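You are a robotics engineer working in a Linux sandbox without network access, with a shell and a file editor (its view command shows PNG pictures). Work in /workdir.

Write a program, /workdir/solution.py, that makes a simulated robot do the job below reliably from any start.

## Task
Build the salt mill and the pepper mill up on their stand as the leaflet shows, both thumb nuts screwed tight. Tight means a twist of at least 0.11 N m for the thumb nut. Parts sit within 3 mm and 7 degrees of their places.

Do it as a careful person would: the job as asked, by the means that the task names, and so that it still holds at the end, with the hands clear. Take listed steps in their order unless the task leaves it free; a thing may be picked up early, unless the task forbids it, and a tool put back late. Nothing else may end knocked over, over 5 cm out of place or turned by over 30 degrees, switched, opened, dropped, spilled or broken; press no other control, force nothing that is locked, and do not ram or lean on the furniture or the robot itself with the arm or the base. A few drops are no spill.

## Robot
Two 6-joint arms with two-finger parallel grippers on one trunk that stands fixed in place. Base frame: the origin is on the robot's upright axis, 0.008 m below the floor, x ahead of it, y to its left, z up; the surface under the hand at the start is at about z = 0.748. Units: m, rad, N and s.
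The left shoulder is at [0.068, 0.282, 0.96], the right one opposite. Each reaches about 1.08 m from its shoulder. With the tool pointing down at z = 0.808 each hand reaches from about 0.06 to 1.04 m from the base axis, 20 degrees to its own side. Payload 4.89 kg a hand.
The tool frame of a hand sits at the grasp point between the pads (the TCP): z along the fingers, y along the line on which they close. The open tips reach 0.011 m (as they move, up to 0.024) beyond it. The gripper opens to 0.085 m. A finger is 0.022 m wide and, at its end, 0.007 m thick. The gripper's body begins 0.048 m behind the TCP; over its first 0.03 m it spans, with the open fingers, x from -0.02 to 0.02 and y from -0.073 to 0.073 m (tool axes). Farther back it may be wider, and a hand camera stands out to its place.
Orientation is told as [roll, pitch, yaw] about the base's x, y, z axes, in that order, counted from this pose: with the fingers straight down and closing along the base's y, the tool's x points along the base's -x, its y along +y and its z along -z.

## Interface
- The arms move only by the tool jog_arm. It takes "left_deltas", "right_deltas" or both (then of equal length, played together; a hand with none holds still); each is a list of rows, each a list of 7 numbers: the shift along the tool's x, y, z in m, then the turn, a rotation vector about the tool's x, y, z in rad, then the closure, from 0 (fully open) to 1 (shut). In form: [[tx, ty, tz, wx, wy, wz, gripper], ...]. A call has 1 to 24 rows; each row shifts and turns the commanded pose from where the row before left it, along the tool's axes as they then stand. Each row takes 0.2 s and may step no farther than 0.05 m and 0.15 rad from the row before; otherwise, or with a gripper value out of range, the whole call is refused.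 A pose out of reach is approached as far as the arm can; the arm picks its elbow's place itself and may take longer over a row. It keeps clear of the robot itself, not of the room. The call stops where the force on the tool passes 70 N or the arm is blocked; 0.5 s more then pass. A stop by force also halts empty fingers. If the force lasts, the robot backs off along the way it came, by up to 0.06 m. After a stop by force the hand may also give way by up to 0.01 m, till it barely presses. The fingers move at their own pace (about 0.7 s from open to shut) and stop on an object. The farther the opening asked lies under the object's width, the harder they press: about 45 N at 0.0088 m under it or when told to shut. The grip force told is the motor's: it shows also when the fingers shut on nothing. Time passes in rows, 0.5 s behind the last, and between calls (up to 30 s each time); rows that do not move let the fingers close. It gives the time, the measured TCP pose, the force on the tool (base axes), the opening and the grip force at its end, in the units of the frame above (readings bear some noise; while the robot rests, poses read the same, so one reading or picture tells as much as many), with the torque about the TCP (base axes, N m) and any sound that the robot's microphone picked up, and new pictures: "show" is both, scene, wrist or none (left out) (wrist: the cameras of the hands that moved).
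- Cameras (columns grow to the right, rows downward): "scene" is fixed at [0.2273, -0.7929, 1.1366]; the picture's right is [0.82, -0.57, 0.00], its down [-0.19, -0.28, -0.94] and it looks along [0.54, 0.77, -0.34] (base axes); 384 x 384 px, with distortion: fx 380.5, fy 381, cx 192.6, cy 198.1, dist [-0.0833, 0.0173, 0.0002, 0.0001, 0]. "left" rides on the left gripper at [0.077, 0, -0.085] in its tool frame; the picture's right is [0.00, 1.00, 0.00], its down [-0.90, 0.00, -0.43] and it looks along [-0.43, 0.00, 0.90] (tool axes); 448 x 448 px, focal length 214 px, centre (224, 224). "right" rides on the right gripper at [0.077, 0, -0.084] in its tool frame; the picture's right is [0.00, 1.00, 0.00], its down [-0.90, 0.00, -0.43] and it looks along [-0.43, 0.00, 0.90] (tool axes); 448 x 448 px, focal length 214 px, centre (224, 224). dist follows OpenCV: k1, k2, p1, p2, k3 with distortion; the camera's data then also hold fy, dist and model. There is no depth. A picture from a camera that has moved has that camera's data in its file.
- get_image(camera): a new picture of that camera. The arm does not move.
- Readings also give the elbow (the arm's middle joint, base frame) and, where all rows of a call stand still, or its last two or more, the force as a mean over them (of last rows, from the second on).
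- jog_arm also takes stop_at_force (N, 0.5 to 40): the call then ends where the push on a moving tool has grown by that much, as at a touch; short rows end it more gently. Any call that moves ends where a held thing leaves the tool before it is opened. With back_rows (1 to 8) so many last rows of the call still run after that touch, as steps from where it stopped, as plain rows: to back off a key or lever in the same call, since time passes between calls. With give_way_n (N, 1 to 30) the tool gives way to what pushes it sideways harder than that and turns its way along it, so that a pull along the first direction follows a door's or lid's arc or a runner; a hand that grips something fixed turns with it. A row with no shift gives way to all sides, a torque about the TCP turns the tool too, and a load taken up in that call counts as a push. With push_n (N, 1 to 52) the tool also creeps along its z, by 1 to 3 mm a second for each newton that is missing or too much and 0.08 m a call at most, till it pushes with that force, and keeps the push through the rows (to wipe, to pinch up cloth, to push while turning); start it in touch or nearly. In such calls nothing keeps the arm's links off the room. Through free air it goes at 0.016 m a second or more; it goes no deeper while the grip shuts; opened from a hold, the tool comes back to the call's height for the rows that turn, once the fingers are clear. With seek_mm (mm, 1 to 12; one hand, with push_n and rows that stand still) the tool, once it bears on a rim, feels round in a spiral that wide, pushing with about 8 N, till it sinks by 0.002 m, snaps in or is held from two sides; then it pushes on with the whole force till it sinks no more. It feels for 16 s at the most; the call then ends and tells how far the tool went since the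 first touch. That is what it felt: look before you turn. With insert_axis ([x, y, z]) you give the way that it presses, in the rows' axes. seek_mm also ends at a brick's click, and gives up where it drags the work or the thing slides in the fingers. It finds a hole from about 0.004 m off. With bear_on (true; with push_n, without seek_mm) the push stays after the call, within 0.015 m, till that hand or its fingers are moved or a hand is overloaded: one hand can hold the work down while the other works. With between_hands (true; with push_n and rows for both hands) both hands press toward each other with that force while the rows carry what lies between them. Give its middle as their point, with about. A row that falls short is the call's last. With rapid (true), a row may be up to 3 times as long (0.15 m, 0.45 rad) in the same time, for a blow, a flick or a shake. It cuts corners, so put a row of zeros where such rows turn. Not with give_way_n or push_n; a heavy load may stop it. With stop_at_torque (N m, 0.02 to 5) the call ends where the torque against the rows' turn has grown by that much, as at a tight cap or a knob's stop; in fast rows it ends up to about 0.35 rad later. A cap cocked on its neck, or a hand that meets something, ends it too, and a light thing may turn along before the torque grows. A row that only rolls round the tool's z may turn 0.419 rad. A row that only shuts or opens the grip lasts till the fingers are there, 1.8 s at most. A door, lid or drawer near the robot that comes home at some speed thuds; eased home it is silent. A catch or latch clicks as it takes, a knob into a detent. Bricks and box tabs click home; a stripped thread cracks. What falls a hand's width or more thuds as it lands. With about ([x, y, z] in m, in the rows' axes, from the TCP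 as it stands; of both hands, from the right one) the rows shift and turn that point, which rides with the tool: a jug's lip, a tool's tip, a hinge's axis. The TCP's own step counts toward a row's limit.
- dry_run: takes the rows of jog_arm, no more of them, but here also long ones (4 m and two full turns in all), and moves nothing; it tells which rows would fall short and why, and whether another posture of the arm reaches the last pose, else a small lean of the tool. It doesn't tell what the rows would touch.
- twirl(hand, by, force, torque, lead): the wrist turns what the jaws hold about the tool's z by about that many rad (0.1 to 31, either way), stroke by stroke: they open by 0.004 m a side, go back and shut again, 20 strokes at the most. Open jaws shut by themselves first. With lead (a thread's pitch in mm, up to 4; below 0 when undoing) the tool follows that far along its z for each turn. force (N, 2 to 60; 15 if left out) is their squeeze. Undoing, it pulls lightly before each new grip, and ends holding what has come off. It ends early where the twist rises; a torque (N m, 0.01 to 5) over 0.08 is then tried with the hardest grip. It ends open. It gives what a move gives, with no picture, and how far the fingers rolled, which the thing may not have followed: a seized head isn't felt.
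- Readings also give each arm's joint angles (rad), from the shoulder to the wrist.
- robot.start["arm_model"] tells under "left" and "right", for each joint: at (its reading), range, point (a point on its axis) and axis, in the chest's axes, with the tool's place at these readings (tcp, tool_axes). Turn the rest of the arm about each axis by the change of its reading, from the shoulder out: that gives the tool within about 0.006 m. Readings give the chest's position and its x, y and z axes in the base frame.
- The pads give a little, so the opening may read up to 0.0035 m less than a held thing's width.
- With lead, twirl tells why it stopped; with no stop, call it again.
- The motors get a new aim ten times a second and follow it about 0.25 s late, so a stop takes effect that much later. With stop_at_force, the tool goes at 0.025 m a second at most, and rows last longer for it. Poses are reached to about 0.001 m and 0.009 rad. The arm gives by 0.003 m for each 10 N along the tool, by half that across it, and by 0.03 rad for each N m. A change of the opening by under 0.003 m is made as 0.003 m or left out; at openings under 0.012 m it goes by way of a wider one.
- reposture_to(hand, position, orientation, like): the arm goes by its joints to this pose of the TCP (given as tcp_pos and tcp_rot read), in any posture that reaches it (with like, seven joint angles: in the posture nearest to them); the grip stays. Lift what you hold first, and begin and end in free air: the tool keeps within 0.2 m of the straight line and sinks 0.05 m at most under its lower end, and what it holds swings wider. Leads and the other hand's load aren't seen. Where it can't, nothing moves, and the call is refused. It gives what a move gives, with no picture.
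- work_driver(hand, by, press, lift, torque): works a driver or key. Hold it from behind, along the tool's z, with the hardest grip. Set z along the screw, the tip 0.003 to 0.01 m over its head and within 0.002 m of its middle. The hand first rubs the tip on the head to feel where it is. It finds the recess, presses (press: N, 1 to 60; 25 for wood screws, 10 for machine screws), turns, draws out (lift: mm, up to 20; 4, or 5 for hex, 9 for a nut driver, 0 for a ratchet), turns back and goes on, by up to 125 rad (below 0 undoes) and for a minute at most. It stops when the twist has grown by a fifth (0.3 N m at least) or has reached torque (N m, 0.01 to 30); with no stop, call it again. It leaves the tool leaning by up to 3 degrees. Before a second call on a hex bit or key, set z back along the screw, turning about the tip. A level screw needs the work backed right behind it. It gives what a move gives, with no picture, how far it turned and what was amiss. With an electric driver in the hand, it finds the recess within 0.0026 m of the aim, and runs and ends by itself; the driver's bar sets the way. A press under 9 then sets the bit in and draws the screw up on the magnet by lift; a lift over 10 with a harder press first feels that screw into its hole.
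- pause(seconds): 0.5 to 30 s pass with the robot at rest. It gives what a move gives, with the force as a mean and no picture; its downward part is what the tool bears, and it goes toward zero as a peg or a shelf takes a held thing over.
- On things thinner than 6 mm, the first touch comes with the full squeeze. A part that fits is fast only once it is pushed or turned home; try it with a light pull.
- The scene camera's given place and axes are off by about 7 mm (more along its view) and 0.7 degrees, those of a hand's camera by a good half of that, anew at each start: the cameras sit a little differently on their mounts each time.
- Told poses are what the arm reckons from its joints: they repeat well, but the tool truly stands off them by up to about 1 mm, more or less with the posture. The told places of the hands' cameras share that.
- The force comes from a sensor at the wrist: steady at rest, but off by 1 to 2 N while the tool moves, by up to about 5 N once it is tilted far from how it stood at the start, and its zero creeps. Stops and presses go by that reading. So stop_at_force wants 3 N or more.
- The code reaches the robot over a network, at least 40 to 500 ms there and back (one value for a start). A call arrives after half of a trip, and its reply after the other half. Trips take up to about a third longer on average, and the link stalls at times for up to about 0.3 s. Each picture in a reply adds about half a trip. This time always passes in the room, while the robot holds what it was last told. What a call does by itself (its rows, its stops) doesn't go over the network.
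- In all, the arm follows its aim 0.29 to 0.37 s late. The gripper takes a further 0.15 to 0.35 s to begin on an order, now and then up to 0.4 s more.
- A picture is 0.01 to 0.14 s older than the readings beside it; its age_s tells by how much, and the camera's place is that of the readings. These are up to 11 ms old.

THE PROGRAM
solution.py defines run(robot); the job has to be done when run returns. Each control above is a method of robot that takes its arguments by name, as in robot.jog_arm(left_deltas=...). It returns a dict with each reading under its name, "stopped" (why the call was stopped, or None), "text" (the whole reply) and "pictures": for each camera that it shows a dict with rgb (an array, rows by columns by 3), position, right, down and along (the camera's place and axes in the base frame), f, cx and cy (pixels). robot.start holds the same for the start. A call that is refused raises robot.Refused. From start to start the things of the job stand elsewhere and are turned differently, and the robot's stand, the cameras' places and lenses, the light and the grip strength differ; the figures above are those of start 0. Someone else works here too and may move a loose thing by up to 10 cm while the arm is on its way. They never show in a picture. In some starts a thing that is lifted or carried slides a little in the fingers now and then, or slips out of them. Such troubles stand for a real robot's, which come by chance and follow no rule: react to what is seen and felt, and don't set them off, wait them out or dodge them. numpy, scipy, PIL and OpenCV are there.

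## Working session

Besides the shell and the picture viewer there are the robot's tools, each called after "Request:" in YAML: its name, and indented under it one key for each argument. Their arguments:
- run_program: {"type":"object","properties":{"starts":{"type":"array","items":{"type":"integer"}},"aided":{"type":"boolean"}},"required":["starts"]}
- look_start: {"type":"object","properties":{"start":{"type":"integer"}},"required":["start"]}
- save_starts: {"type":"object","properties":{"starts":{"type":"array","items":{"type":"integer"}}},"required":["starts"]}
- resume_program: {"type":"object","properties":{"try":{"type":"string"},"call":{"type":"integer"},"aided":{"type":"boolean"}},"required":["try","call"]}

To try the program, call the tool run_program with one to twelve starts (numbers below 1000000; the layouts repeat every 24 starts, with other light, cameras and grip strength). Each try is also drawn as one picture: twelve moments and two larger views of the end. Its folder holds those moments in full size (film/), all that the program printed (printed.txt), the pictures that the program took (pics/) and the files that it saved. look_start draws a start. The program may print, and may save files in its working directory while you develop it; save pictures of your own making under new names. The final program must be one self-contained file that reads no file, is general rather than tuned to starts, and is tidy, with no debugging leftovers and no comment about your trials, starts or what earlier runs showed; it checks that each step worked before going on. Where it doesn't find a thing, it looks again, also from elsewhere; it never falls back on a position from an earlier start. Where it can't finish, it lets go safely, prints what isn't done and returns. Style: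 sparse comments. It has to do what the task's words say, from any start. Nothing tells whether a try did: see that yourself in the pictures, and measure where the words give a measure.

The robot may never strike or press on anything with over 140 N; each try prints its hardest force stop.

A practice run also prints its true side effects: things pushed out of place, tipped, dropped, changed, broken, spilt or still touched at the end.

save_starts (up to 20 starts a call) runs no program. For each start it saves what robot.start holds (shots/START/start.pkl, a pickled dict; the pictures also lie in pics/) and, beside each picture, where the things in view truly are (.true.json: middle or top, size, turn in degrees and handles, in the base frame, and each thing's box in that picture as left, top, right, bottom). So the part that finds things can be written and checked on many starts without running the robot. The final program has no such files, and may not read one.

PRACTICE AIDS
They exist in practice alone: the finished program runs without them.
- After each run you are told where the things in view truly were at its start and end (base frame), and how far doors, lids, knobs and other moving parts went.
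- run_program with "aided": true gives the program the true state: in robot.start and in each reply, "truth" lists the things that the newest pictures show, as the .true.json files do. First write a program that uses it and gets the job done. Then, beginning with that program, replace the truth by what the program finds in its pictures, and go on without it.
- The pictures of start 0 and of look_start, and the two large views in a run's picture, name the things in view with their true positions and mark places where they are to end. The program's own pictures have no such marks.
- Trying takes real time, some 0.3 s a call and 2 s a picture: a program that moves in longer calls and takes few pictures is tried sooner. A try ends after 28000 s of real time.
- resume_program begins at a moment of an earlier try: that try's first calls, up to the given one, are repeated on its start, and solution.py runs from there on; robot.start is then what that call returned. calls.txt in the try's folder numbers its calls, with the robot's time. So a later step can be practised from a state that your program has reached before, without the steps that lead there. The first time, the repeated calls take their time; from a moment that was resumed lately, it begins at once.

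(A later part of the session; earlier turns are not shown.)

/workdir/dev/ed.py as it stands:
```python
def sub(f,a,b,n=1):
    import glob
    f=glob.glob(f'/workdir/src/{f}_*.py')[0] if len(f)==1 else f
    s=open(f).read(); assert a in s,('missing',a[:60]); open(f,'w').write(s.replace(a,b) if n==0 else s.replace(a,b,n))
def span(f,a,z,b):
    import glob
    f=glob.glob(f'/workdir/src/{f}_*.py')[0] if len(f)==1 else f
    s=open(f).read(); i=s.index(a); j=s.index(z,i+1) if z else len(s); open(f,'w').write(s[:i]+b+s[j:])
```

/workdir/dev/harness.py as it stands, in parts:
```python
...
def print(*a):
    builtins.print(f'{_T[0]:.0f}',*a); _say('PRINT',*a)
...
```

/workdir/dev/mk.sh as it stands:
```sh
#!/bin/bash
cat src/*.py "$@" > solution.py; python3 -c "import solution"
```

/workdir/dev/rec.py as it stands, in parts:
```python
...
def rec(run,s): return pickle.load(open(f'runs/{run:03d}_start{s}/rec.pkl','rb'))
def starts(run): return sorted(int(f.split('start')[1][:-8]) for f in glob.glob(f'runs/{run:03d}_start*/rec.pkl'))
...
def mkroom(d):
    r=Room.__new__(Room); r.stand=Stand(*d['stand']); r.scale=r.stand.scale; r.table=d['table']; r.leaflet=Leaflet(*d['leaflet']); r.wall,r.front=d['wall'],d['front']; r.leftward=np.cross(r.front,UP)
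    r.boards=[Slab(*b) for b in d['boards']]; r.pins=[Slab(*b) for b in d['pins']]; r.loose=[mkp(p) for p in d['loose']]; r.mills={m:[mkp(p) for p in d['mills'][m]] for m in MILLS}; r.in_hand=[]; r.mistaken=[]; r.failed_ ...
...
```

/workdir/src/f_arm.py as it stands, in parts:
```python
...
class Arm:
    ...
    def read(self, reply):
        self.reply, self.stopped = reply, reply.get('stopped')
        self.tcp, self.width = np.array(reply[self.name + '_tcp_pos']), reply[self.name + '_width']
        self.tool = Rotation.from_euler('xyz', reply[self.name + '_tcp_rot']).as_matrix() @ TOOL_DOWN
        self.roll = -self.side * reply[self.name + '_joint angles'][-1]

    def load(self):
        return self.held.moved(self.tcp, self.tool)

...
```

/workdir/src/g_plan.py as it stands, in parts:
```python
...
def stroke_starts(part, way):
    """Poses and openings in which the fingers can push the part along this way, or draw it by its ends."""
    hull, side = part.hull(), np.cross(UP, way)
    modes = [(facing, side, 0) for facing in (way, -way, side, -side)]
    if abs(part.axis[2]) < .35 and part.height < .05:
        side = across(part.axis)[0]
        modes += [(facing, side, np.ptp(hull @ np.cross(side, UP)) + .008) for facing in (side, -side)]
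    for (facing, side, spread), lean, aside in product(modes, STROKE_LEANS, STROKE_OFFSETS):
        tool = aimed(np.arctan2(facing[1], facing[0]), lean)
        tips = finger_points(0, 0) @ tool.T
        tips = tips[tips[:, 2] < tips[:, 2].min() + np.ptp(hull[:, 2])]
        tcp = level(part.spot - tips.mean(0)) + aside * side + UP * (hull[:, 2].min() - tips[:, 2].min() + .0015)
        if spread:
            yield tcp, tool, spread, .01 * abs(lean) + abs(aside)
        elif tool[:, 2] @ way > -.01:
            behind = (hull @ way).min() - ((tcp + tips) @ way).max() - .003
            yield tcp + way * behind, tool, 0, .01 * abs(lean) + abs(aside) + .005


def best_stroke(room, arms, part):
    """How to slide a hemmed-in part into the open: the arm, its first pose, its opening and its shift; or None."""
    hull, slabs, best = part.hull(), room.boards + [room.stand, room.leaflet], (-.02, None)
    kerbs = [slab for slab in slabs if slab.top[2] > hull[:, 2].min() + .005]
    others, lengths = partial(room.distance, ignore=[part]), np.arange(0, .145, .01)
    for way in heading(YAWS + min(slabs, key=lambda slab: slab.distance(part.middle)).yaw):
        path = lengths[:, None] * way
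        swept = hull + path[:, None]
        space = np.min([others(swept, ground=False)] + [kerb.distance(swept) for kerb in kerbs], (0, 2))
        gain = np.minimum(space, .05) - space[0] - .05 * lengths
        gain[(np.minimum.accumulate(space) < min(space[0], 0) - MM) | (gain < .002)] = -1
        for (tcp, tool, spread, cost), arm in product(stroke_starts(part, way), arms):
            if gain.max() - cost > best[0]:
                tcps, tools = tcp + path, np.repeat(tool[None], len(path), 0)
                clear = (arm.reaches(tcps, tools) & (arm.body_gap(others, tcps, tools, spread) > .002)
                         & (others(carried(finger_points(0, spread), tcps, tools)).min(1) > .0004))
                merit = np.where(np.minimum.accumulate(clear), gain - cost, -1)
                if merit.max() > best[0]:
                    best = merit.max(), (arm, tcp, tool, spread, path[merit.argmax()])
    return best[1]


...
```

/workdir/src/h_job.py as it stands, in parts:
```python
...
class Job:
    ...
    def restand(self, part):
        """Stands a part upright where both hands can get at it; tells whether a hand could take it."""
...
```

```bash
cd /workdir && for s in 93 109 114 116; do echo "== $s"; grep -E "stroke|slid |examine|touch|STOP|cand" runs/026_start$s/log.txt | grep -A3 stroke | grep -v '^--' | cut -c1-150; done; grep -o "left mill board[^;]*" -r runs/026_start109/*.txt | head; grep -E "survey" runs/026_start109/log.txt runs/024_start109/log.txt
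```

```text
== 93
421   stroke spring[774.  211.8 745.8] tilt0 r1.15 b0.12 ('left', 'tilt', np.float64(0.0), 'spread', 0, array([2.6, 9.7, 0. ]))
444   slid True spring[776.3 222.1 745.8] tilt0 r1.15 b0.12
450   examine 2 spring[773.8 216.8 745.8] tilt0 r1.06 b0.16 
454   examine 3 spring[773.7 216.8 745.8] tilt0 r1.08 b0.23 
541   stroke bush[791.8 471.6 743.5] tilt90 r0.82 b-0.32 None
541   slid False bush[791.8 471.6 743.5] tilt90 r0.82 b-0.32
554   examine 2 bush[792.  471.6 743.5] tilt90 r0.83 b-0.68 
558   examine 3 bush[792.  471.7 743.5] tilt90 r0.82 b-0.41 
648   stroke body[863.8 394.3 759. ] tilt90 r0.87 b0.15 ('left', 'tilt', np.float64(0.4), 'spread', 0, array([100. ,   0.3,   0. ]))
661     touch 4.1 
663   slid True body[863.8 394.3 759. ] tilt90 r0.87 b0.15
669   examine 2 body[864.3 394.3 759. ] tilt90 r0.87 b0.15 
804   stroke body[793.   15.3 778.4] tilt0 r1.13 b-0.98 ('left', 'tilt', np.float64(0.0), 'spread', 0, array([ 0., 70.,  0.]))
830   slid True body[792.7  85.2 778.4] tilt0 r1.13 b-0.98
836   examine 2 body[792.7  81.3 778.4] tilt0 r1.02 b-0.81 
840   examine 3 body[792.8  81.5 778.4] tilt0 r1.04 b-0.82 
917   stroke guide[534.2 397.4 742.1] tilt0 r1.08 b-0.66 ('left', 'tilt', np.float64(0.0), 'spread', 0, array([-28.5, 106.3,   0. ]))
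937   slid True guide[505.  504.  742.1] tilt0 r1.08 b-0.66
943   examine 2 guide[505.7 501.1 742.1] tilt0 r1.14 b-0.59 
947   examine 3 guide[505.8 501.2 742.1] tilt0 r1.13 b-0.56 
1028   stroke head[694.9 241.7 763.8] tilt0 r0.92 b-0.35 ('left', 'tilt', np.float64(0.4), 'spread', 0, array([39.3, 69.7,  0. ]))
1056   slid True head[733.3 311.2 763.8] tilt0 r0.92 b-0.35
1063   examine 2 head[732.4 306.1 763.8] tilt0 r0.99 b-0.46 
1068   examine 3 head[732.4 306.1 763.8] tilt0 r0.98 b-0.47 
1337   stroke nut[836.7 455.5 744. ] tilt0 r1.02 b0.12 ('left', 'tilt', np.float64(0.0), 'spread', 0, array([ 0., 80.,  0.]))
1357   slid True nut[837.  535.9 744. ] tilt0 r1.02 b0.12
1363   examine 2 nut[835.2 531.2 744. ] tilt0 r1.07 b0.19 
1367   examine 3 nut[835.3 531.3 744. ] tilt0 r1.06 b0.16 
== 109
374   stroke spring[757.3 574.1 759.9] tilt0 r1.50 b0.10 ('left', 'tilt', np.float64(0.0), 'spread', 0, array([ 0., 80.,  0.]))
396   slid True spring[757.5 654.1 759.9] tilt0 r1.50 b0.10
402   examine 2 spring[759.4 649.8 759.9] tilt0 r1.26 b-0.02 
406   examine 3 spring[759.5 649.8 759.9] tilt0 r1.29 b-0.01 
709   stroke bush[782.4 371.1 754.3] tilt0 r1.11 b-0.18 ('left', 'tilt', np.float64(0.0), 'spread', 0, array([  -0., -140.,    0.]))
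732   slid True bush[782.4 230.8 754.3] tilt0 r1.11 b-0.18
738   examine 2 bush[783.5 234.7 754.3] tilt0 r1.13 b-0.09 
743   examine 3 bush[783.5 234.7 754.3] tilt0 r1.13 b-0.08 
863   stroke body[ 874.8 -135.4  773.5] tilt90 r0.83 b-0.42 ('right', 'tilt', np.float64(0.0), 'spread', 0, array([70. , -2.6,  0. ]))
891   slid True body[ 944.6 -137.2  773.5] tilt90 r0.83 b-0.42
897   examine 2 body[ 924.  -134.8  773.5] tilt90 r0.29 b-0.55 
902   examine 3 body[ 924.3 -134.4  773.5] tilt90 r0.28 b-0.53 
1056   stroke guide[442.7 526.4 756.1] tilt0 r1.04 b-0.57 ('left', 'tilt', np.float64(0.0), 'spread', 0, array([-36.2, 135.2,   0. ]))
1077   slid True guide[406.5 662.6 756.1] tilt0 r1.04 b-0.57
1083   examine 2 guide[408.9 660.1 756.1] tilt0 r1.10 b-0.42 
1089   examine 3 guide[408.8 660.  756.1] tilt0 r1.10 b-0.48 
1220   stroke head[513.4 255.8 766.2] tilt0 r1.03 b-0.30 ('left', 'tilt', np.float64(0.0), 'spread', 0, array([-40. , -69.3,   0. ]))
1240   slid True head[473.7 186.7 766.2] tilt0 r1.03 b-0.30
1246   examine 2 head[476.4 191.3 766.2] tilt0 r1.04 b-0.34 
1253   examine 3 head[476.2 191.6 766.2] tilt0 r1.04 b-0.40 
1528   stroke nut[702.  425.7 770.1] tilt0 r1.13 b0.56 ('left', 'tilt', np.float64(0.4), 'spread', 0, array([-33.6,  61.4,   0. ]))
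1550   slid True nut[686.9 454.2 770.1] tilt0 r1.13 b0.56
1556   examine 2 nut[687.9 453.8 770.1] tilt0 r1.20 b0.44 
1561   examine 3 nut[688.1 453.9 770.1] tilt0 r1.16 b0.53 
== 114
433   stroke spring[790.  262.7 749.6] tilt90 r0.68 b-0.11 None
433   slid False spring[790.  262.7 749.6] tilt90 r0.68 b-0.11
447   examine 2 spring[790.1 263.2 749.6] tilt90 r0.84 b-0.07 
447   examine 2 nut[791.7 266.7 755.2] tilt90 r-0.84 b-0.27 
647   stroke bush[ 498.9 -287.1  749.5] tilt0 r1.04 b0.27 ('right', 'tilt', np.float64(0.0), 'spread', 0, array([ 0., 80.,  0.]))
663   slid True bush[ 499.2 -207.6  749.5] tilt0 r1.04 b0.27
669   examine 2 bush[ 506.9 -213.2  749.5] tilt0 r1.08 b0.04 
676   examine 3 bush[ 506.8 -213.2  749.5] tilt0 r1.05 b-0.02 
791   stroke body[ 932.8 -344.3  768.1] tilt90 r0.80 b-0.43 ('right', 'tilt', np.float64(0.0), 'spread', 0, array([ 75.7, -65.4,   0. ]))
810   slid True body[1008.3 -408.8  768.1] tilt90 r0.80 b-0.43
817   examine 2 body[1021.8 -417.5  787.4] tilt0 r0.05 b0.10 
821   examine 3 body[1019.5 -412.1  787.4] tilt0 r-0.04 b0.25 
1012   stroke guide[716.3 384.6 751.3] tilt0 r0.91 b-0.76 ('left', 'tilt', np.float64(0.0), 'spread', 0, array([20.7, 77.3,  0. ]))
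1036   slid True guide[736.3 462.6 751.3] tilt0 r0.91 b-0.76
1042   examine 2 guide[737.9 459.  751.3] tilt0 r1.11 b-0.59 
1051   examine 3 guide[737.7 459.  751.3] tilt0 r1.11 b-0.58 
1199   stroke head[ 515.  -129.2  761.1] tilt0 r1.00 b-0.25 ('left', 'tilt', np.float64(0.0), 'spread', 0, array([-20.7,  77.3,   0. ]))
1227   slid True head[493.3 -51.7 761.1] tilt0 r1.00 b-0.25
1234   examine 2 head[496.2 -53.4 761.1] tilt0 r0.98 b-0.23 
1238   examine 3 head[496.1 -53.5 761.1] tilt0 r0.96 b-0.27 
1364   stroke nut[611.7 -19.5 755.2] tilt90 r0.99 b0.83 ('left', 'tilt', np.float64(0.4), 'spread', 26, array([ 0.8, 50. ,  0. ]))
1397   slid True nut[612.4  30.5 755.2] tilt90 r0.99 b0.83
1405   examine 2 nut[612.2  30.2 755.2] tilt90 r0.87 b0.76 
1405   examine 2 spring[611.9  33.5 749.6] tilt90 r0.66 b0.36 
1663   stroke nut[ 871.4 -153.4  753.1] tilt180 r1.06 b0.54 ('right', 'tilt', np.float64(0.0), 'spread', 0, array([-25. ,  43.3,   0. ]))
1689   slid True nut[ 846.6 -109.9  753.1] tilt180 r1.06 b0.54
1697   examine 2 nut[ 866.4 -119.2  753.1] tilt180 r1.03 b0.68 
1706   examine 3 nut[ 866.2 -119.3  753.1] tilt180 r1.09 b0.70 
== 116
323   stroke spring[760.1 -77.8 758.3] tilt0 r1.45 b0.20 ('left', 'tilt', np.float64(0.0), 'spread', 0, array([-18.1,  67.6,   0. ]))
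350   slid True spring[741.6 -10.3 758.3] tilt0 r1.45 b0.20
355   examine 2 spring[758.8 -28.7 752.7] tilt90 r-0.65 b0.51 
355   examine 2 nut[748.5 -20.8 759.3] tilt130 r-1.00 b0.48 
452   stroke bush[506.7 -28.9 752.5] tilt0 r1.08 b0.19 ('left', 'tilt', np.float64(0.0), 'spread', 0, array([-20.7, -77.3,   0. ]))
472   slid True bush[ 486.5 -106.6  752.5] tilt0 r1.08 b0.19
477   examine 2 bush[ 488.7 -101.9  752.5] tilt0 r1.12 b0.21 
481   examine 3 bush[ 488.8 -101.9  752.5] tilt0 r1.12 b0.04 
557   stroke body[ 592.3 -365.5  805.7] tilt0 r1.21 b-0.53 ('right', 'tilt', np.float64(0.0), 'spread', 0, array([40. , 69.3,  0. ]))
582   slid True body[ 631.9 -295.9  805.7] tilt0 r1.21 b-0.53
587   examine 2 body[ 631.2 -298.8  805.7] tilt0 r1.16 b-0.55 
593   examine 3 body[ 631.  -298.9  805.7] tilt0 r1.17 b-0.55 
713   stroke guide[476.4 -16.6 754.4] tilt0 r1.01 b-0.32 ('left', 'tilt', np.float64(0.0), 'spread', 0, array([-20.7, -77.3,   0. ]))
730   slid True guide[455.8 -93.9 754.4] tilt0 r1.01 b-0.32
736   examine 2 guide[455.6 -90.5 754.4] tilt0 r0.97 b-0.15 
742   examine 3 guide[455.4 -90.6 754.4] tilt0 r1.06 b-0.32 
862   stroke head[475.6 -15.7 764.9] tilt0 r0.94 b-0.28 ('left', 'tilt', np.float64(0.0), 'spread', 0, array([-40. , -69.3,   0. ]))
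881   slid True head[434.9 -84.  764.9] tilt0 r0.94 b-0.28
886   examine 2 head[437.2 -81.9 764.9] tilt0 r0.87 b-0.14 
892   examine 3 head[437.4 -81.6 764.9] tilt0 r0.85 b-0.20 
975   stroke nut[476.2 -14.7 758.6] tilt90 r1.00 b0.48 ('left', 'tilt', np.float64(0.0), 'spread', 27, array([-43.2,  25.1,   0. ]))
993   slid True nut[433.4  10.7 758.6] tilt90 r1.00 b0.48
999   examine 2 nut[436.7  12.4 759.3] tilt130 r0.49 b0.75 
999   examine 2 spring[437.9   8.3 752.7] tilt90 r0.48 b0.53 
1281   stroke nut[773.9 328.3 756.4] tilt0 r1.15 b0.65 ('left', 'tilt', np.float64(0.0), 'spread', 0, array([ 0., 80.,  0.]))
1296   slid True nut[774.6 408.6 756.4] tilt0 r1.15 b0.65
1302   examine 2 nut[773.8 404.7 756.4] tilt0 r1.18 b0.62 
1305   examine 3 nut[773.7 404.8 756.4] tilt0 r1.18 b0.62 
runs/026_start109/log.txt:121 survey [648.9 227.6 770.2] 274.9 1.064 2 16 [196.6  55.3 -21.5] 0.2
runs/024_start109/log.txt:134 survey [648.7 227.5 770. ] 274.9 1.065 2 16 [196.2  55.8 -21.5] 0.2
```

```bash
cd /workdir && export OMP_NUM_THREADS=1 && PYTHONPATH=dev python3 - <<'E'
from ed import *
sub('g','''        if spread:
            yield tcp, tool, spread, .01 * abs(lean) + abs(aside)
''','''        cost = .01 * abs(lean) + abs(aside)
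        if spread:
            yield tcp, tool, spread, cost
''')
sub('g','''            yield tcp + way * behind, tool, 0, .01 * abs(lean) + abs(aside) + .005
''','''            rolling = abs(part.axis @ side)
            yield tcp + way * behind, tool, 0, cost + .005 + .02 * rolling
''')
sub('g','np.minimum(space, .05) - space[0] - .05 * lengths','np.minimum(space, .045) - space[0] - .12 * lengths')
sub('g','(-.02, None)','(-.04, None)')
E
dev/mk.sh; cat > dev/b117b.py <<'E'
exec(open('dev/rec.py').read())
class Rb: start=pickle.load(open('shots/0/start.pkl','rb'))
r=[r for r in rec(24,117) if r[0]=='fit' and r[3]==244][0]; room=mkroom(r[4]); j=Job(Rb); j.room=room
p=[p for p in room.loose if p.kind=='bush'][0]; s=best_stroke(room,j.arms,p); print(s[0].name,s[1],s[2][:,2],s[3:]); p.middle=p.middle+s[4]
j.pick=lambda *a:None; j.put_down=lambda a:None; print(j.restand(p))
E
python3 dev/b117b.py; (timeout 400 python3 dev/nudge_mc.py 1 300 > /tmp/n1.txt 2>&1 & timeout 400 python3 dev/nudge_mc.py 2 300 > /tmp/n2.txt 2>&1; wait); cat /tmp/n1.txt /tmp/n2.txt | awk '$4=="OK"{a++} $4!="OK"&&$NF=="OK"{b++} $NF!="OK"{c++; print} END{print a,b,c}'
```

```text
left [0.63 0.19 0.76] [ 0.  0. -1.] (np.float64(0.01887820196194156), array([-0.07, -0.02,  0.  ]))
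True
bush board 90 room d40/0.4/0.7s NONE 18_31 st[336.19 182.15 -13.03] [452, 45, 254, 60]
nut stand 90 NONE 17_35 st[-119.61   10.99  -10.2 ] [-1, 232, 4, 148]
bush board 90 NONE 18_32 st[-110.07  -73.24  -13.33] [3, 248, 2, 195]
bush leaflet 90 NONE 18_31 st[-33.03 160.46 -13.03] [84, 173, 90, 0]
head stand 90 NONE 18_31 st[130.48  13.06   3.83] [227, 0, 4, 127]
spring stand 90 NONE 18_41 st[-110.49   -7.11  -15.15] [151, 96, 6, 31]
spring stand 90 NONE 21_78 st[122.47  20.31 -16.66] [228, 3, 5, 118]
spring leaflet 90 NONE 21_78 st[-68.5  165.56 -16.66] [44, 197, 95, -1]
guide leaflet 90 NONE 17_39 st[-108.25   74.75   -2.4 ] [115, 128, 5, 4]
86 40 9
```

```bash
cd /workdir && grep -v "spring\[" runs/024_start115/log.txt | grep -B3 "PRINT.*met" | cut -c1-150; grep -E "pick|FIT nut" runs/024_start115/log.txt | tail -12| cut -c1-120; for s in 111 116; do grep -v "spring\[" runs/024_start$s/log.txt | grep -B5 "PRINT.*\(body\|nut\) slipped" | cut -c1-130; done
```

```text
917   examine 3 nut[ 879.1 -425.1  747.9] tilt0 r1.10 b0.57 
917   pick right lean 0 tilt 0.0 merit 0.19 held [ 0.  -0.  18.1]
925     touch 7.9 
926 PRINT salt nut: the fingers met something on their way to the nut
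--
1180   examine 4 nut[ 879.3 -425.   747.9] tilt0 r1.14 b0.63 
1180   pick right lean 0 tilt 0.0 merit 0.3 held [-0.   0.  18.1]
1189     touch 6.4 
1190 PRINT pepper nut: the fingers met something on their way to the nut
759   pick right lean -0.2 tilt 0.06 merit 1.0 held [-2.3  0.  19. ]
798   pick right lean 0 tilt 0.0 merit 0.92 held [ 0.  -0.  21.9]
837   pick right lean 0 tilt 0.0 merit 1.86 held [ 0.  -0.   5.5]
873   pick right lean 0 tilt 0.0 merit 1.9 held [ 0.  -0.   5.5]
902 FIT nut salt call 429
917   pick right lean 0 tilt 0.0 merit 0.19 held [ 0.  -0.  18.1]
942 FIT nut salt call 449
958   pick left lean 0 tilt 0.0 merit 1.07 held [-0.   0.  18.1]
1156 FIT nut pepper call 476
1180   pick right lean 0 tilt 0.0 merit 0.3 held [-0.   0.  18.1]
1208 FIT nut pepper call 499
1221   pick right lean 0 tilt 0.0 merit -1.16 held [-0.   0.  18.1]
423 FIT body salt call 218
430   examine 2 body[523.9 428.1 782.9] tilt0 r0.99 b0.32 
430   pick left lean 0 tilt 0.0 merit 1.32 held [ 0.  -0.  50.4]
439   gripped w -0.9
441   STOP 228 stopped in row 4 (left hand): the held thing left the tool; the commanded pose is now the measured one
441 PRINT salt body: the body slipped out of the fingers
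--
476   examine 3 body[627.5 366.  764.3] tilt90 r0.75 b0.46 
476   pick left lean 0.95 tilt 0.62 merit 0.69 held [28.  -0.  31.9]
490   gripped w -12.3
490   put_down
491   STOP 256 stopped in row 3 (left hand): the held thing left the tool; the commanded pose is now the measured one
491 PRINT salt body: the body slipped out of the fingers
1205   examine 2 nut[775.1 329.5 756.6] tilt0 r1.10 b0.44 
1214   examine 3 nut[775.  329.3 756.6] tilt0 r0.99 b0.46 
1214   pick left lean 0 tilt 0.0 merit 1.32 held [ 0.   0.  18.2]
1222   gripped w -0.3
1223   STOP 535 stopped in row 4 (left hand): the held thing left the tool; the commanded pose is now the measured one
1223 PRINT pepper nut: the nut slipped out of the fingers
--
1324   examine 2 nut[476.8 -17.7 756.6] tilt0 r1.06 b0.60 
1328   examine 3 nut[476.6 -17.7 756.6] tilt0 r1.13 b0.63 
1328   pick left lean 0 tilt 0.0 merit 1.32 held [ 0.  -0.  18.2]
1336   gripped w -0.1
1339   STOP 595 stopped in row 9 (left hand): the held thing left the tool; the commanded pose is now the measured one
1339 PRINT pepper nut: the nut slipped out of the fingers
```

```bash
cd /workdir && export OMP_NUM_THREADS=1 && timeout 300 python3 dev/mock2.py 18:41 && dev/mk.sh dev/harness.py && rm -rf bak/src027 && cp -r src bak/src027
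```

```text
18:41 23 681 27 side0.73 bod90R-2 bod90R-0.8
```

Request:
run_program:
  starts: [119,120,121,122,123,124,125,126,127,128,129,130]

```text
start 119: the program ran to its end; ended at 1204 s after 500 calls; force stops 0; side effects: none; picture: runs/027_start119/film.png
truly, at the start (base frame, m): slate mill stand middle [0.793, 0.057, 0.744], turned 98.0 degrees; white burr shaft middle [0.764, 0.316, 0.81], turned -70.0 degrees; white burr ring middle [0.842, -0.189, 0.752], turned -73.0 degrees; coil spring middle [0.736, 0.233, 0.753], turned -47.0 degrees; red bush middle [0.674, 0.053, 0.736], turned -62.0 degrees; pale mill body middle [0.776, 0.383, 0.785], turned -126.0 degrees; black shaft guide middle [0.654, 0.192, 0.75], turned -68.0 degrees; pale mill head middle [0.876, -0.29, 0.759], turned 73.0 degrees; grey burr shaft middle [0.921, -0.167, 0.81], turned -73.0 degrees; grey burr ring middle [0.693, 0.341, 0.752], turned -106.0 degrees; coil spring middle [0.662, 0.013, 0.741], turned 164.0 degrees; red bush middle [0.728, -0.08, 0.736], turned -56.0 degrees; dark mill body middle [1.028, -0.302, 0.754], turned -127.0 degrees; black shaft guide middle [0.758, -0.215, 0.75], turned 136.0 degrees; dark mill head middle [0.563, 0.386, 0.755], turned 154.0 degrees; thumb nut middle [0.864, 0.385, 0.74], turned 178.0 degrees
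truly, at the end (base frame, m): slate mill stand middle [0.793, 0.057, 0.744], turned 98.0 degrees; pale mill body middle [0.801, 0.008, 0.795], turned -139.0 degrees; pale mill head middle [0.8, 0.007, 0.855], turned 73.0 degrees; grey burr ring middle [0.787, 0.106, 0.759], turned -120.0 degrees; dark mill body middle [0.787, 0.106, 0.795], turned -74.0 degrees; dark mill head middle [0.787, 0.106, 0.855], turned 160.0 degrees; thumb nut middle [0.787, 0.106, 0.88], turned -21.0 degrees; thumb nut middle [0.8, 0.007, 0.88], turned -144.0 degrees
586 pepper body: the body slipped out of the fingers
1204 Both mills are built and their nuts are tight.

start 120: the program ran to its end; ended at 1162 s after 463 calls; force stops 0; side effects: none; picture: runs/027_start120/film.png
truly, at the start (base frame, m): slate mill stand middle [0.753, -0.1, 0.762], turned -88.0 degrees; white burr shaft middle [0.789, 0.154, 0.831], turned -78.0 degrees; white burr ring middle [0.785, -0.321, 0.77], turned 92.0 degrees; coil spring middle [0.749, 0.266, 0.771], turned 138.0 degrees; red bush middle [0.499, -0.071, 0.753], turned 81.0 degrees; pale mill body middle [0.87, -0.059, 0.792], turned -5.0 degrees; black shaft guide middle [0.556, 0.181, 0.755], turned -23.0 degrees; pale mill head middle [0.678, -0.426, 0.775], turned -158.0 degrees; grey burr shaft middle [0.886, -0.329, 0.831], turned -87.0 degrees; grey burr ring middle [0.705, 0.134, 0.77], turned -78.0 degrees; coil spring middle [0.633, -0.061, 0.759], turned 87.0 degrees; red bush middle [0.476, -0.355, 0.753], turned -67.0 degrees; dark mill body middle [0.882, -0.134, 0.792], turned 178.0 degrees; black shaft guide middle [0.726, -0.359, 0.768], turned 116.0 degrees; dark mill head middle [0.705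, 0.055, 0.778], turned -133.0 degrees; thumb nut middle [0.864, 0.303, 0.757], turned -147.0 degrees
truly, at the end (base frame, m): slate mill stand middle [0.753, -0.1, 0.762], turned -88.0 degrees; white burr ring middle [0.751, -0.047, 0.777], turned 94.0 degrees; pale mill body middle [0.751, -0.047, 0.816], turned 7.0 degrees; pale mill head middle [0.751, -0.047, 0.878], turned -130.0 degrees; dark mill body middle [0.753, -0.152, 0.816], turned 177.0 degrees; dark mill head middle [0.754, -0.152, 0.878], turned -150.0 degrees; thumb nut middle [0.754, -0.152, 0.905], turned 10.0 degrees; thumb nut middle [0.751, -0.047, 0.905], turned 89.0 degrees
1162 Both mills are built and their nuts are tight.

start 121: the program ran to its end; ended at 1236 s after 461 calls; force stops 0; side effects: none; picture: runs/027_start121/film.png
truly, at the start (base frame, m): slate mill stand middle [0.608, 0.017, 0.755], turned -92.0 degrees; white burr shaft middle [0.752, 0.271, 0.823], turned -92.0 degrees; white burr ring middle [0.621, -0.229, 0.764], turned -93.0 degrees; coil spring middle [0.53, 0.358, 0.753], turned 76.0 degrees; red bush middle [0.621, 0.195, 0.759], turned 23.0 degrees; pale mill body middle [0.503, 0.279, 0.786], turned -4.0 degrees; black shaft guide middle [0.838, 0.291, 0.749], turned 110.0 degrees; pale mill head middle [0.49, -0.182, 0.766], turned 64.0 degrees; grey burr shaft middle [0.705, -0.235, 0.823], turned -93.0 degrees; grey burr ring middle [0.679, 0.264, 0.764], turned 147.0 degrees; coil spring middle [0.691, -0.103, 0.747], turned -6.0 degrees; red bush middle [0.734, -0.117, 0.747], turned 81.0 degrees; dark mill body middle [0.697, -0.356, 0.797], turned 162.0 degrees; black shaft guide middle [0.555, -0.233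, 0.761], turned 79.0 degrees; dark mill head middle [0.718, 0.186, 0.771], turned 57.0 degrees; thumb nut middle [0.783, 0.199, 0.763], turned 64.0 degrees
truly, at the end (base frame, m): slate mill stand middle [0.608, 0.017, 0.755], turned -92.0 degrees; white burr ring middle [0.61, 0.068, 0.771], turned -77.0 degrees; pale mill body middle [0.611, 0.069, 0.808], turned -14.0 degrees; pale mill head middle [0.61, 0.069, 0.87], turned 75.0 degrees; dark mill body middle [0.605, -0.035, 0.808], turned -165.0 degrees; dark mill head middle [0.606, -0.035, 0.87], turned 45.0 degrees; thumb nut middle [0.606, -0.035, 0.896], turned -115.0 degrees; thumb nut middle [0.61, 0.068, 0.896], turned -133.0 degrees; right mill board middle [0.625, -0.241, 0.752], turned -93.0 degrees
1236 Both mills are built and their nuts are tight.

start 122: the program ran to its end; ended at 1290 s after 467 calls; force stops 0; side effects: none; picture: runs/027_start122/film.png
truly, at the start (base frame, m): slate mill stand middle [0.745, -0.127, 0.757], turned -102.0 degrees; white burr shaft middle [0.932, 0.111, 0.824], turned -105.0 degrees; white burr ring middle [0.708, -0.373, 0.765], turned -69.0 degrees; coil spring middle [0.678, -0.05, 0.754], turned -22.0 degrees; red bush middle [0.674, 0.162, 0.749], turned -157.0 degrees; pale mill body middle [0.938, 0.168, 0.798], turned -84.0 degrees; black shaft guide middle [0.769, 0.303, 0.751], turned 111.0 degrees; pale mill head middle [0.731, -0.523, 0.767], turned -72.0 degrees; grey burr shaft middle [0.777, -0.388, 0.824], turned -105.0 degrees; grey burr ring middle [0.791, 0.107, 0.765], turned 80.0 degrees; coil spring middle [0.852, -0.246, 0.754], turned -140.0 degrees; red bush middle [0.622, -0.438, 0.761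], turned -87.0 degrees; dark mill body middle [0.657, -0.251, 0.798], turned 98.0 degrees; black shaft guide middle [0.803, -0.504, 0.753], turned -34.0 degrees; dark mill head middle [0.88, -0.093, 0.761], turned 113.0 degrees; thumb nut middle [0.948, 0.056, 0.764], turned -117.0 degrees
truly, at the end (base frame, m): slate mill stand middle [0.745, -0.127, 0.757], turned -102.0 degrees; pale mill body middle [0.755, -0.076, 0.809], turned -97.0 degrees; pale mill head middle [0.756, -0.077, 0.87], turned -33.0 degrees; dark mill body middle [0.735, -0.177, 0.809], turned 84.0 degrees; dark mill head middle [0.735, -0.176, 0.87], turned 115.0 degrees; thumb nut middle [0.735, -0.177, 0.896], turned -121.0 degrees; thumb nut middle [0.756, -0.077, 0.896], turned 86.0 degrees
1065 pepper nut: the nut is not where it was seen
1290 Both mills are built and their nuts are tight.

start 123: the program ran to its end; ended at 1344 s after 515 calls; force stops 0; side effects: none; picture: runs/027_start123/film.png
truly, at the start (base frame, m): slate mill stand middle [0.759, -0.02, 0.753], turned -82.0 degrees; white burr shaft middle [0.776, 0.27, 0.822], turned -79.0 degrees; white burr ring middle [0.764, -0.244, 0.761], turned 69.0 degrees; coil spring middle [0.606, 0.22, 0.762], turned -125.0 degrees; red bush middle [0.848, 0.105, 0.745], turned -162.0 degrees; pale mill body middle [0.897, 0.311, 0.764], turned 108.0 degrees; black shaft guide middle [0.688, 0.407, 0.747], turned -117.0 degrees; pale mill head middle [0.688, -0.367, 0.763], turned 86.0 degrees; grey burr shaft middle [0.886, -0.233, 0.822], turned -76.0 degrees; grey burr ring middle [0.674, 0.276, 0.761], turned -4.0 degrees; coil spring middle [0.91, -0.101, 0.75], turned 53.0 degrees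; red bush middle [0.877, 0.038, 0.745], turned 155.0 degrees; dark mill body middle [0.97, -0.286, 0.784], turned -87.0 degrees; black shaft guide middle [0.887, -0.378, 0.753], turned 97.0 degrees; dark mill head middle [0.617, 0.007, 0.757], turned 171.0 degrees; thumb nut middle [0.551, 0.26, 0.75], turned -80.0 degrees
truly, at the end (base frame, m): slate mill stand middle [0.759, -0.02, 0.753], turned -82.0 degrees; pale mill body middle [0.752, 0.032, 0.807], turned 160.0 degrees; pale mill head middle [0.751, 0.033, 0.87], turned 115.0 degrees; dark mill body middle [0.766, -0.072, 0.807], turned -72.0 degrees; dark mill head middle [0.766, -0.072, 0.87], turned 156.0 degrees; thumb nut middle [0.767, -0.072, 0.897], turned -78.0 degrees; thumb nut middle [0.751, 0.032, 0.897], turned -171.0 degrees
1344 Both mills are built and their nuts are tight.

start 124: the program ran to its end; ended at 1293 s after 500 calls; force stops 0; side effects: none; picture: runs/027_start124/film.png
truly, at the start (base frame, m): slate mill stand middle [0.703, -0.114, 0.76], turned 178.0 degrees; white burr shaft middle [0.819, 0.161, 0.826], turned -114.0 degrees; white burr ring middle [0.653, -0.301, 0.768], turned -101.0 degrees; coil spring middle [0.675, 0.148, 0.769], turned 131.0 degrees; red bush middle [0.717, 0.013, 0.752], turned 78.0 degrees; pale mill body middle [0.887, 0.228, 0.801], turned 172.0 degrees; black shaft guide middle [0.71, 0.358, 0.757], turned 71.0 degrees; pale mill head middle [0.794, -0.26, 0.773], turned 49.0 degrees; grey burr shaft middle [0.734, -0.319, 0.826], turned -101.0 degrees; grey burr ring middle [0.734, 0.214, 0.768], turned 158.0 degrees; coil spring middle [0.627, -0.222, 0.769], turned 148.0 degrees; red bush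 middle [0.439, -0.285, 0.752], turned 95.0 degrees; dark mill body middle [0.549, -0.356, 0.801], turned 152.0 degrees; black shaft guide middle [0.478, -0.356, 0.754], turned 11.0 degrees; dark mill head middle [0.822, 0.309, 0.771], turned -96.0 degrees; thumb nut middle [0.539, 0.014, 0.756], turned 91.0 degrees
truly, at the end (base frame, m): slate mill stand middle [0.703, -0.114, 0.76], turned 178.0 degrees; pale mill body middle [0.754, -0.116, 0.812], turned 180.0 degrees; pale mill head middle [0.754, -0.116, 0.872], turned 89.0 degrees; grey burr ring middle [0.654, -0.112, 0.775], turned 141.0 degrees; dark mill body middle [0.654, -0.112, 0.812], turned -178.0 degrees; dark mill head middle [0.654, -0.112, 0.872], turned -136.0 degrees; thumb nut middle [0.754, -0.116, 0.898], turned 15.0 degrees; thumb nut middle [0.653, -0.112, 0.898], turned 142.0 degrees; right mill board middle [0.656, -0.314, 0.757], turned -101.0 degrees
356 pepper spring: the spring is not where it was seen
1292 Both mills are built and their nuts are tight.

start 125: the program ran to its end; ended at 1249 s after 438 calls; force stops 0; side effects: none; picture: runs/027_start125/film.png
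truly, at the start (base frame, m): slate mill stand middle [0.693, -0.02, 0.759], turned -101.0 degrees; white burr shaft middle [0.758, 0.198, 0.825], turned -95.0 degrees; white burr ring middle [0.586, -0.25, 0.767], turned -167.0 degrees; coil spring middle [0.559, -0.009, 0.757], turned 5.0 degrees; red bush middle [0.475, -0.048, 0.751], turned -116.0 degrees; pale mill body middle [0.637, 0.141, 0.8], turned -106.0 degrees; black shaft guide middle [0.842, 0.256, 0.753], turned 11.0 degrees; pale mill head middle [0.774, -0.432, 0.763], turned 92.0 degrees; grey burr shaft middle [0.714, -0.268, 0.825], turned -96.0 degrees; grey burr ring middle [0.677, 0.203, 0.767], turned -95.0 degrees; coil spring middle [0.687, -0.432, 0.757], turned 122.0 degrees; red bush middle [0.461, -0.327, 0.751], turned 100.0 degrees; dark mill body middle [0.588, -0.343, 0.8], turned 6.0 degrees; black shaft guide middle [0.722, -0.159, 0.76], turned -19.0 degrees; dark mill head middle [0.561, 0.272, 0.771], turned 161.0 degrees; thumb nut middle [0.78, 0.348, 0.755], turned -108.0 degrees
truly, at the end (base frame, m): slate mill stand middle [0.693, -0.02, 0.759], turned -101.0 degrees; pale mill body middle [0.703, 0.028, 0.81], turned -135.0 degrees; pale mill head middle [0.703, 0.029, 0.87], turned 105.0 degrees; dark mill body middle [0.684, -0.069, 0.81], turned 21.0 degrees; dark mill head middle [0.683, -0.069, 0.87], turned 169.0 degrees; thumb nut middle [0.683, -0.069, 0.895], turned -32.0 degrees; thumb nut middle [0.703, 0.029, 0.895], turned 1.0 degrees; right mill board middle [0.636, -0.27, 0.756], turned -96.0 degrees
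1249 Both mills are built and their nuts are tight.

start 126: the program ran to its end; ended at 1212 s after 463 calls; force stops 0; side effects: none; picture: runs/027_start126/film.png
truly, at the start (base frame, m): slate mill stand middle [0.657, -0.017, 0.761], turned -87.0 degrees; white burr shaft middle [0.732, 0.226, 0.835], turned -87.0 degrees; white burr ring middle [0.647, -0.271, 0.77], turned -164.0 degrees; coil spring middle [0.569, 0.064, 0.758], turned 54.0 degrees; red bush middle [0.504, 0.027, 0.752], turned 33.0 degrees; pale mill body middle [0.468, 0.239, 0.794], turned 64.0 degrees; black shaft guide middle [0.8, 0.245, 0.754], turned 136.0 degrees; pale mill head middle [0.826, -0.337, 0.772], turned 20.0 degrees; grey burr shaft middle [0.755, -0.252, 0.835], turned -87.0 degrees; grey burr ring middle [0.693, 0.283, 0.77], turned 178.0 degrees; coil spring middle [0.711, -0.151, 0.771], turned 90.0 degrees; red bush middle [0.482, -0.286, 0.752], turned -47.0 degrees; dark mill body middle [0.553, -0.302, 0.807], turned 85.0 degrees; black shaft guide middle [0.527, -0.226, 0.762], turned -73.0 degrees; dark mill head middle [0.669, 0.399, 0.765], turned -112.0 degrees; thumb nut middle [0.724, 0.121, 0.769], turned -62.0 degrees
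truly, at the end (base frame, m): slate mill stand middle [0.657, -0.017, 0.761], turned -87.0 degrees; pale mill body middle [0.654, 0.039, 0.819], turned 48.0 degrees; pale mill head middle [0.654, 0.038, 0.886], turned 46.0 degrees; dark mill body middle [0.659, -0.074, 0.819], turned 103.0 degrees; dark mill head middle [0.66, -0.074, 0.886], turned -155.0 degrees; thumb nut middle [0.654, 0.039, 0.915], turned -106.0 degrees; thumb nut middle [0.66, -0.073, 0.915], turned -4.0 degrees
213 salt ring: the ring is not where it was seen
1212 Both mills are built and their nuts are tight.

start 127: the program ran to its end; ended at 1633 s after 607 calls; force stops 0; side effects: none; picture: runs/027_start127/film.png
truly, at the start (base frame, m): slate mill stand middle [0.771, -0.005, 0.761], turned -77.0 degrees; white burr shaft middle [0.812, 0.24, 0.833], turned -78.0 degrees; white burr ring middle [0.819, -0.31, 0.77], turned 112.0 degrees; coil spring middle [0.886, 0.113, 0.759], turned 148.0 degrees; red bush middle [0.637, -0.087, 0.753], turned 123.0 degrees; pale mill body middle [0.653, 0.015, 0.793], turned 148.0 degrees; black shaft guide middle [0.866, 0.317, 0.755], turned 140.0 degrees; pale mill head middle [0.906, -0.39, 0.772], turned -57.0 degrees; grey burr shaft middle [0.889, -0.231, 0.833], turned -63.0 degrees; grey burr ring middle [0.742, 0.281, 0.77], turned 25.0 degrees; coil spring middle [0.839, -0.143, 0.771], turned 67.0 degrees; red bush middle [0.86, 0.013, 0.753], turned -97.0 degrees; dark mill body middle [0.929, -0.31, 0.806], turned -63.0 degrees; black shaft guide middle [0.797, -0.187, 0.768], turned -119.0 degrees; dark mill head middle [0.609, 0.34, 0.775], turned 72.0 degrees; thumb nut middle [0.712, 0.387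, 0.757], turned -162.0 degrees
truly, at the end (base frame, m): slate mill stand middle [0.771, -0.005, 0.761], turned -77.0 degrees; white burr ring middle [0.759, 0.048, 0.777], turned -32.0 degrees; pale mill body middle [0.758, 0.048, 0.817], turned 123.0 degrees; pale mill head middle [0.759, 0.047, 0.881], turned -29.0 degrees; grey burr ring middle [0.783, -0.057, 0.777], turned 8.0 degrees; dark mill body middle [0.784, -0.058, 0.817], turned -54.0 degrees; dark mill head middle [0.784, -0.058, 0.881], turned 37.0 degrees; thumb nut middle [0.784, -0.058, 0.909], turned 129.0 degrees; thumb nut middle [0.759, 0.047, 0.909], turned 29.0 degrees
906 salt head: the head slipped out of the fingers
997 pepper head: the head slipped out of the fingers
1632 Both mills are built and their nuts are tight.

start 128: the program ran to its end; ended at 1401 s after 497 calls; force stops 0; side effects: none; picture: runs/027_start128/film.png
truly, at the start (base frame, m): slate mill stand middle [0.688, -0.033, 0.764], turned -87.0 degrees; white burr shaft middle [0.734, 0.211, 0.837], turned -84.0 degrees; white burr ring middle [0.724, -0.288, 0.773], turned -83.0 degrees; coil spring middle [0.769, 0.091, 0.762], turned 149.0 degrees; red bush middle [0.591, 0.15, 0.769], turned -138.0 degrees; pale mill body middle [0.742, 0.43, 0.775], turned -168.0 degrees; black shaft guide middle [0.471, 0.271, 0.758], turned 63.0 degrees; pale mill head middle [0.618, -0.239, 0.781], turned -65.0 degrees; grey burr shaft middle [0.804, -0.278, 0.837], turned -83.0 degrees; grey burr ring middle [0.649, 0.155, 0.773], turned -94.0 degrees; coil spring middle [0.516, -0.042, 0.762], turned -163.0 degrees; red bush middle [0.481, -0.002, 0.756], turned 167.0 degrees;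 dark mill body middle [0.883, -0.355, 0.797], turned -13.0 degrees; black shaft guide middle [0.619, -0.355, 0.771], turned 156.0 degrees; dark mill head middle [0.564, 0.294, 0.781], turned -17.0 degrees; thumb nut middle [0.808, 0.129, 0.762], turned -76.0 degrees
truly, at the end (base frame, m): slate mill stand middle [0.688, -0.034, 0.764], turned -87.0 degrees; white burr ring middle [0.685, 0.022, 0.781], turned -68.0 degrees; pale mill body middle [0.685, 0.022, 0.821], turned 120.0 degrees; pale mill head middle [0.686, 0.022, 0.887], turned -50.0 degrees; grey burr ring middle [0.691, -0.089, 0.781], turned -58.0 degrees; dark mill body middle [0.69, -0.088, 0.821], turned 66.0 degrees; dark mill head middle [0.69, -0.089, 0.887], turned -43.0 degrees; thumb nut middle [0.69, -0.089, 0.915], turned 146.0 degrees; thumb nut middle [0.685, 0.022, 0.915], turned -88.0 degrees
316 salt spring: the spring is not where it was seen
1401 Both mills are built and their nuts are tight.

start 129: the program ran to its end; ended at 1315 s after 468 calls; force stops 0; side effects: none; picture: runs/027_start129/film.png
truly, at the start (base frame, m): slate mill stand middle [0.767, 0.01, 0.751], turned 167.0 degrees; white burr shaft middle [0.856, 0.265, 0.816], turned -85.0 degrees; white burr ring middle [0.866, -0.191, 0.759], turned -51.0 degrees; coil spring middle [0.725, 0.381, 0.748], turned 124.0 degrees; red bush middle [0.782, 0.444, 0.743], turned -125.0 degrees; pale mill body middle [0.783, 0.36, 0.791], turned 41.0 degrees; black shaft guide middle [0.666, 0.325, 0.756], turned 7.0 degrees; pale mill head middle [0.689, -0.247, 0.754], turned 143.0 degrees; grey burr shaft middle [0.938, -0.182, 0.816], turned -77.0 degrees; grey burr ring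 middle [0.776, 0.255, 0.759], turned -85.0 degrees; coil spring middle [0.841, -0.276, 0.76], turned -1.0 degrees; red bush middle [0.722, -0.18, 0.743], turned 50.0 degrees; dark mill body middle [1.024, -0.3, 0.78], turned -169.0 degrees; black shaft guide middle [0.9, -0.322, 0.751], turned -38.0 degrees; dark mill head middle [0.687, 0.14, 0.761], turned 167.0 degrees; thumb nut middle [0.87, 0.354, 0.758], turned -59.0 degrees
truly, at the end (base frame, m): slate mill stand middle [0.767, 0.01, 0.751], turned 167.0 degrees; white burr ring middle [0.816, -0.002, 0.765], turned -35.0 degrees; pale mill body middle [0.816, -0.002, 0.802], turned 131.0 degrees; pale mill head middle [0.815, -0.002, 0.86], turned 159.0 degrees; dark mill body middle [0.72, 0.022, 0.802], turned -137.0 degrees; dark mill head middle [0.719, 0.021, 0.86], turned 171.0 degrees; thumb nut middle [0.718, 0.021, 0.886], turned 59.0 degrees; thumb nut middle [0.815, -0.002, 0.886], turned -177.0 degrees
1315 Both mills are built and their nuts are tight.

start 130: the program ran to its end; ended at 1536 s after 574 calls; force stops 0; side effects: none; picture: runs/027_start130/film.png
truly, at the start (base frame, m): slate mill stand middle [0.689, -0.035, 0.751], turned -76.0 degrees; white burr shaft middle [0.781, 0.205, 0.824], turned -97.0 degrees; white burr ring middle [0.616, -0.276, 0.76], turned -97.0 degrees; coil spring middle [0.812, 0.011, 0.748], turned 158.0 degrees; red bush middle [0.637, 0.343, 0.755], turned -63.0 degrees; pale mill body middle [0.699, 0.436, 0.762], turned -97.0 degrees; black shaft guide middle [0.879, 0.295, 0.744], turned -134.0 degrees; pale mill head middle [0.572, -0.361, 0.768], turned 51.0 degrees; grey burr shaft middle [0.706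, -0.288, 0.824], turned -97.0 degrees; grey burr ring middle [0.647, 0.249, 0.76], turned -87.0 degrees; coil spring middle [0.78, -0.205, 0.748], turned -42.0 degrees; red bush middle [0.569, 0.023, 0.742], turned 99.0 degrees; dark mill body middle [0.501, -0.244, 0.796], turned 153.0 degrees; black shaft guide middle [0.505, -0.024, 0.744], turned 0.0 degrees; dark mill head middle [0.56, 0.347, 0.762], turned 74.0 degrees; thumb nut middle [0.8, 0.05, 0.749], turned -81.0 degrees
truly, at the end (base frame, m): slate mill stand middle [0.689, -0.035, 0.751], turned -76.0 degrees; white burr ring middle [0.676, 0.018, 0.767], turned -170.0 degrees; pale mill body middle [0.676, 0.019, 0.808], turned 60.0 degrees; pale mill head middle [0.676, 0.019, 0.873], turned 80.0 degrees; grey burr ring middle [0.703, -0.088, 0.767], turned -115.0 degrees; dark mill body middle [0.703, -0.088, 0.808], turned 168.0 degrees; dark mill head middle [0.703, -0.088, 0.873], turned 56.0 degrees; thumb nut middle [0.703, -0.088, 0.902], turned 109.0 degrees; thumb nut middle [0.676, 0.019, 0.902], turned 154.0 degrees; right mill board middle [0.62, -0.289, 0.748], turned -97.0 degrees
590 salt body: the body slipped out of the fingers
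1536 Both mills are built and their nuts are tight.
```

```bash
cd /workdir && export OMP_NUM_THREADS=1 && dev/mk.sh && wc -l solution.py && python3 - <<'E'
import ast,re,collections
s=open('solution.py').read(); t=ast.parse(s)
words=collections.Counter(re.findall(r'[A-Za-z_]\w*',s))
names=set()
for n in ast.walk(t):
    if isinstance(n,(ast.FunctionDef,ast.ClassDef)): names.add(n.name)
    if isinstance(n,ast.Name) and isinstance(n.ctx,ast.Store): names.add(n.id)
    if isinstance(n,ast.Attribute) and isinstance(n.ctx,ast.Store): names.add(n.attr)
    if isinstance(n,ast.alias): names.add(n.asname or n.name)
print('used once:',[n for n in names if words[n]<2])
for f in ast.walk(t):
    if isinstance(f,ast.FunctionDef):
        st={n.id for n in ast.walk(f) if isinstance(n,ast.Name) and isinstance(n.ctx,ast.Store)}|{a.arg for a in f.args.args}
        ld={n.id for n in ast.walk(f) if isinstance(n,ast.Name) and isinstance(n.ctx,ast.Load)}
        if st-ld-{'_','self'}: print(f.name,st-ld-{'_','self'})
print('longest line',max(map(len,s.splitlines())))
E
grep -nE "open\(|pickle|truth|import |print\(|#" solution.py | cut -c1-150; sed -n '/^def stroke_starts/,/^def can_raise/p' solution.py; md5sum solution.py
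```

```text
1958 solution.py
used once: ['ray']
calibrate {'moved'}
edges {'fine'}
edges {'eye', 'fine'}
find {'mill'}
longest line 127
1:import copy
2:from collections import namedtuple
3:from functools import partial
4:from itertools import product
6:import cv2
7:import numpy as np
8:from scipy import ndimage
9:from scipy.spatial.transform import Rotation
38:# ---------------------------------------------------------------- geometry
91:# ---------------------------------------------------------------- gripper
121:# ---------------------------------------------------------------- pictures
277:# ---------------------------------------------------------------- stand, boards, leaflet
595:# ---------------------------------------------------------------- parts
704:# Tints against the stand's slate; where there are two, the salt mill's comes first.
903:# ---------------------------------------------------------------- the table and what is on it
1001:        thorough = kind == 'shaft'  # any straight edge passes for a shaft at first sight
1020:# ---------------------------------------------------------------- arms
1236:# ---------------------------------------------------------------- grasps
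1238:# Width, stretches of the side to hold, lowest point for the fingers when fitting (all mm), and leans for fitting.
1245:# Half width (x) and face (z) of the palm and of the wrist behind it.
1433:# ---------------------------------------------------------------- the job
1451:    # looking
1642:    # handling
1878:            # A spring is hard to see on its shaft; the bush will feel whether it is there.
1921:                print(f'{mill} {kind}: {trouble}')
1948:        print('Trouble:', trouble)
1958:    print('Not done: ' + ', '.join(missing) if missing else 'Both mills are built and their nuts are tight.')
def stroke_starts(part, way):
    """Poses and openings in which the fingers can push the part along this way, or draw it by its ends."""
    hull, side = part.hull(), np.cross(UP, way)
    modes = [(facing, side, 0) for facing in (way, -way, side, -side)]
    if abs(part.axis[2]) < .35 and part.height < .05:
        side = across(part.axis)[0]
        modes += [(facing, side, np.ptp(hull @ np.cross(side, UP)) + .008) for facing in (side, -side)]
    for (facing, side, spread), lean, aside in product(modes, STROKE_LEANS, STROKE_OFFSETS):
        tool = aimed(np.arctan2(facing[1], facing[0]), lean)
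        tips = finger_points(0, 0) @ tool.T
        tips = tips[tips[:, 2] < tips[:, 2].min() + np.ptp(hull[:, 2])]
        tcp = level(part.spot - tips.mean(0)) + aside * side + UP * (hull[:, 2].min() - tips[:, 2].min() + .0015)
        cost = .01 * abs(lean) + abs(aside)
        if spread:
            yield tcp, tool, spread, cost
        elif tool[:, 2] @ way > -.01:
            behind = (hull @ way).min() - ((tcp + tips) @ way).max() - .003
            rolling = abs(part.axis @ side)
            yield tcp + way * behind, tool, 0, cost + .005 + .02 * rolling


def best_stroke(room, arms, part):
    """How to slide a hemmed-in part into the open: the arm, its first pose, its opening and its shift; or None."""
    hull, slabs, best = part.hull(), room.boards + [room.stand, room.leaflet], (-.04, None)
    kerbs = [slab for slab in slabs if slab.top[2] > hull[:, 2].min() + .005]
    others, lengths = partial(room.distance, ignore=[part]), np.arange(0, .145, .01)
    for way in heading(YAWS + min(slabs, key=lambda slab: slab.distance(part.middle)).yaw):
        path = lengths[:, None] * way
        swept = hull + path[:, None]
        space = np.min([others(swept, ground=False)] + [kerb.distance(swept) for kerb in kerbs], (0, 2))
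        gain = np.minimum(space, .045) - space[0] - .12 * lengths
        gain[(np.minimum.accumulate(space) < min(space[0], 0) - MM) | (gain < .002)] = -1
        for (tcp, tool, spread, cost), arm in product(stroke_starts(part, way), arms):
            if gain.max() - cost > best[0]:
                tcps, tools = tcp + path, np.repeat(tool[None], len(path), 0)
                clear = (arm.reaches(tcps, tools) & (arm.body_gap(others, tcps, tools, spread) > .002)
                         & (others(carried(finger_points(0, spread), tcps, tools)).min(1) > .0004))
                merit = np.where(np.minimum.accumulate(clear), gain - cost, -1)
                if merit.max() > best[0]:
                    best = merit.max(), (arm, tcp, tool, spread, path[merit.argmax()])
    return best[1]


def can_raise(room, arm, middle, axes, height):
a24d66d68ff1f12e5aa0f42cf63b6d60  solution.py
```

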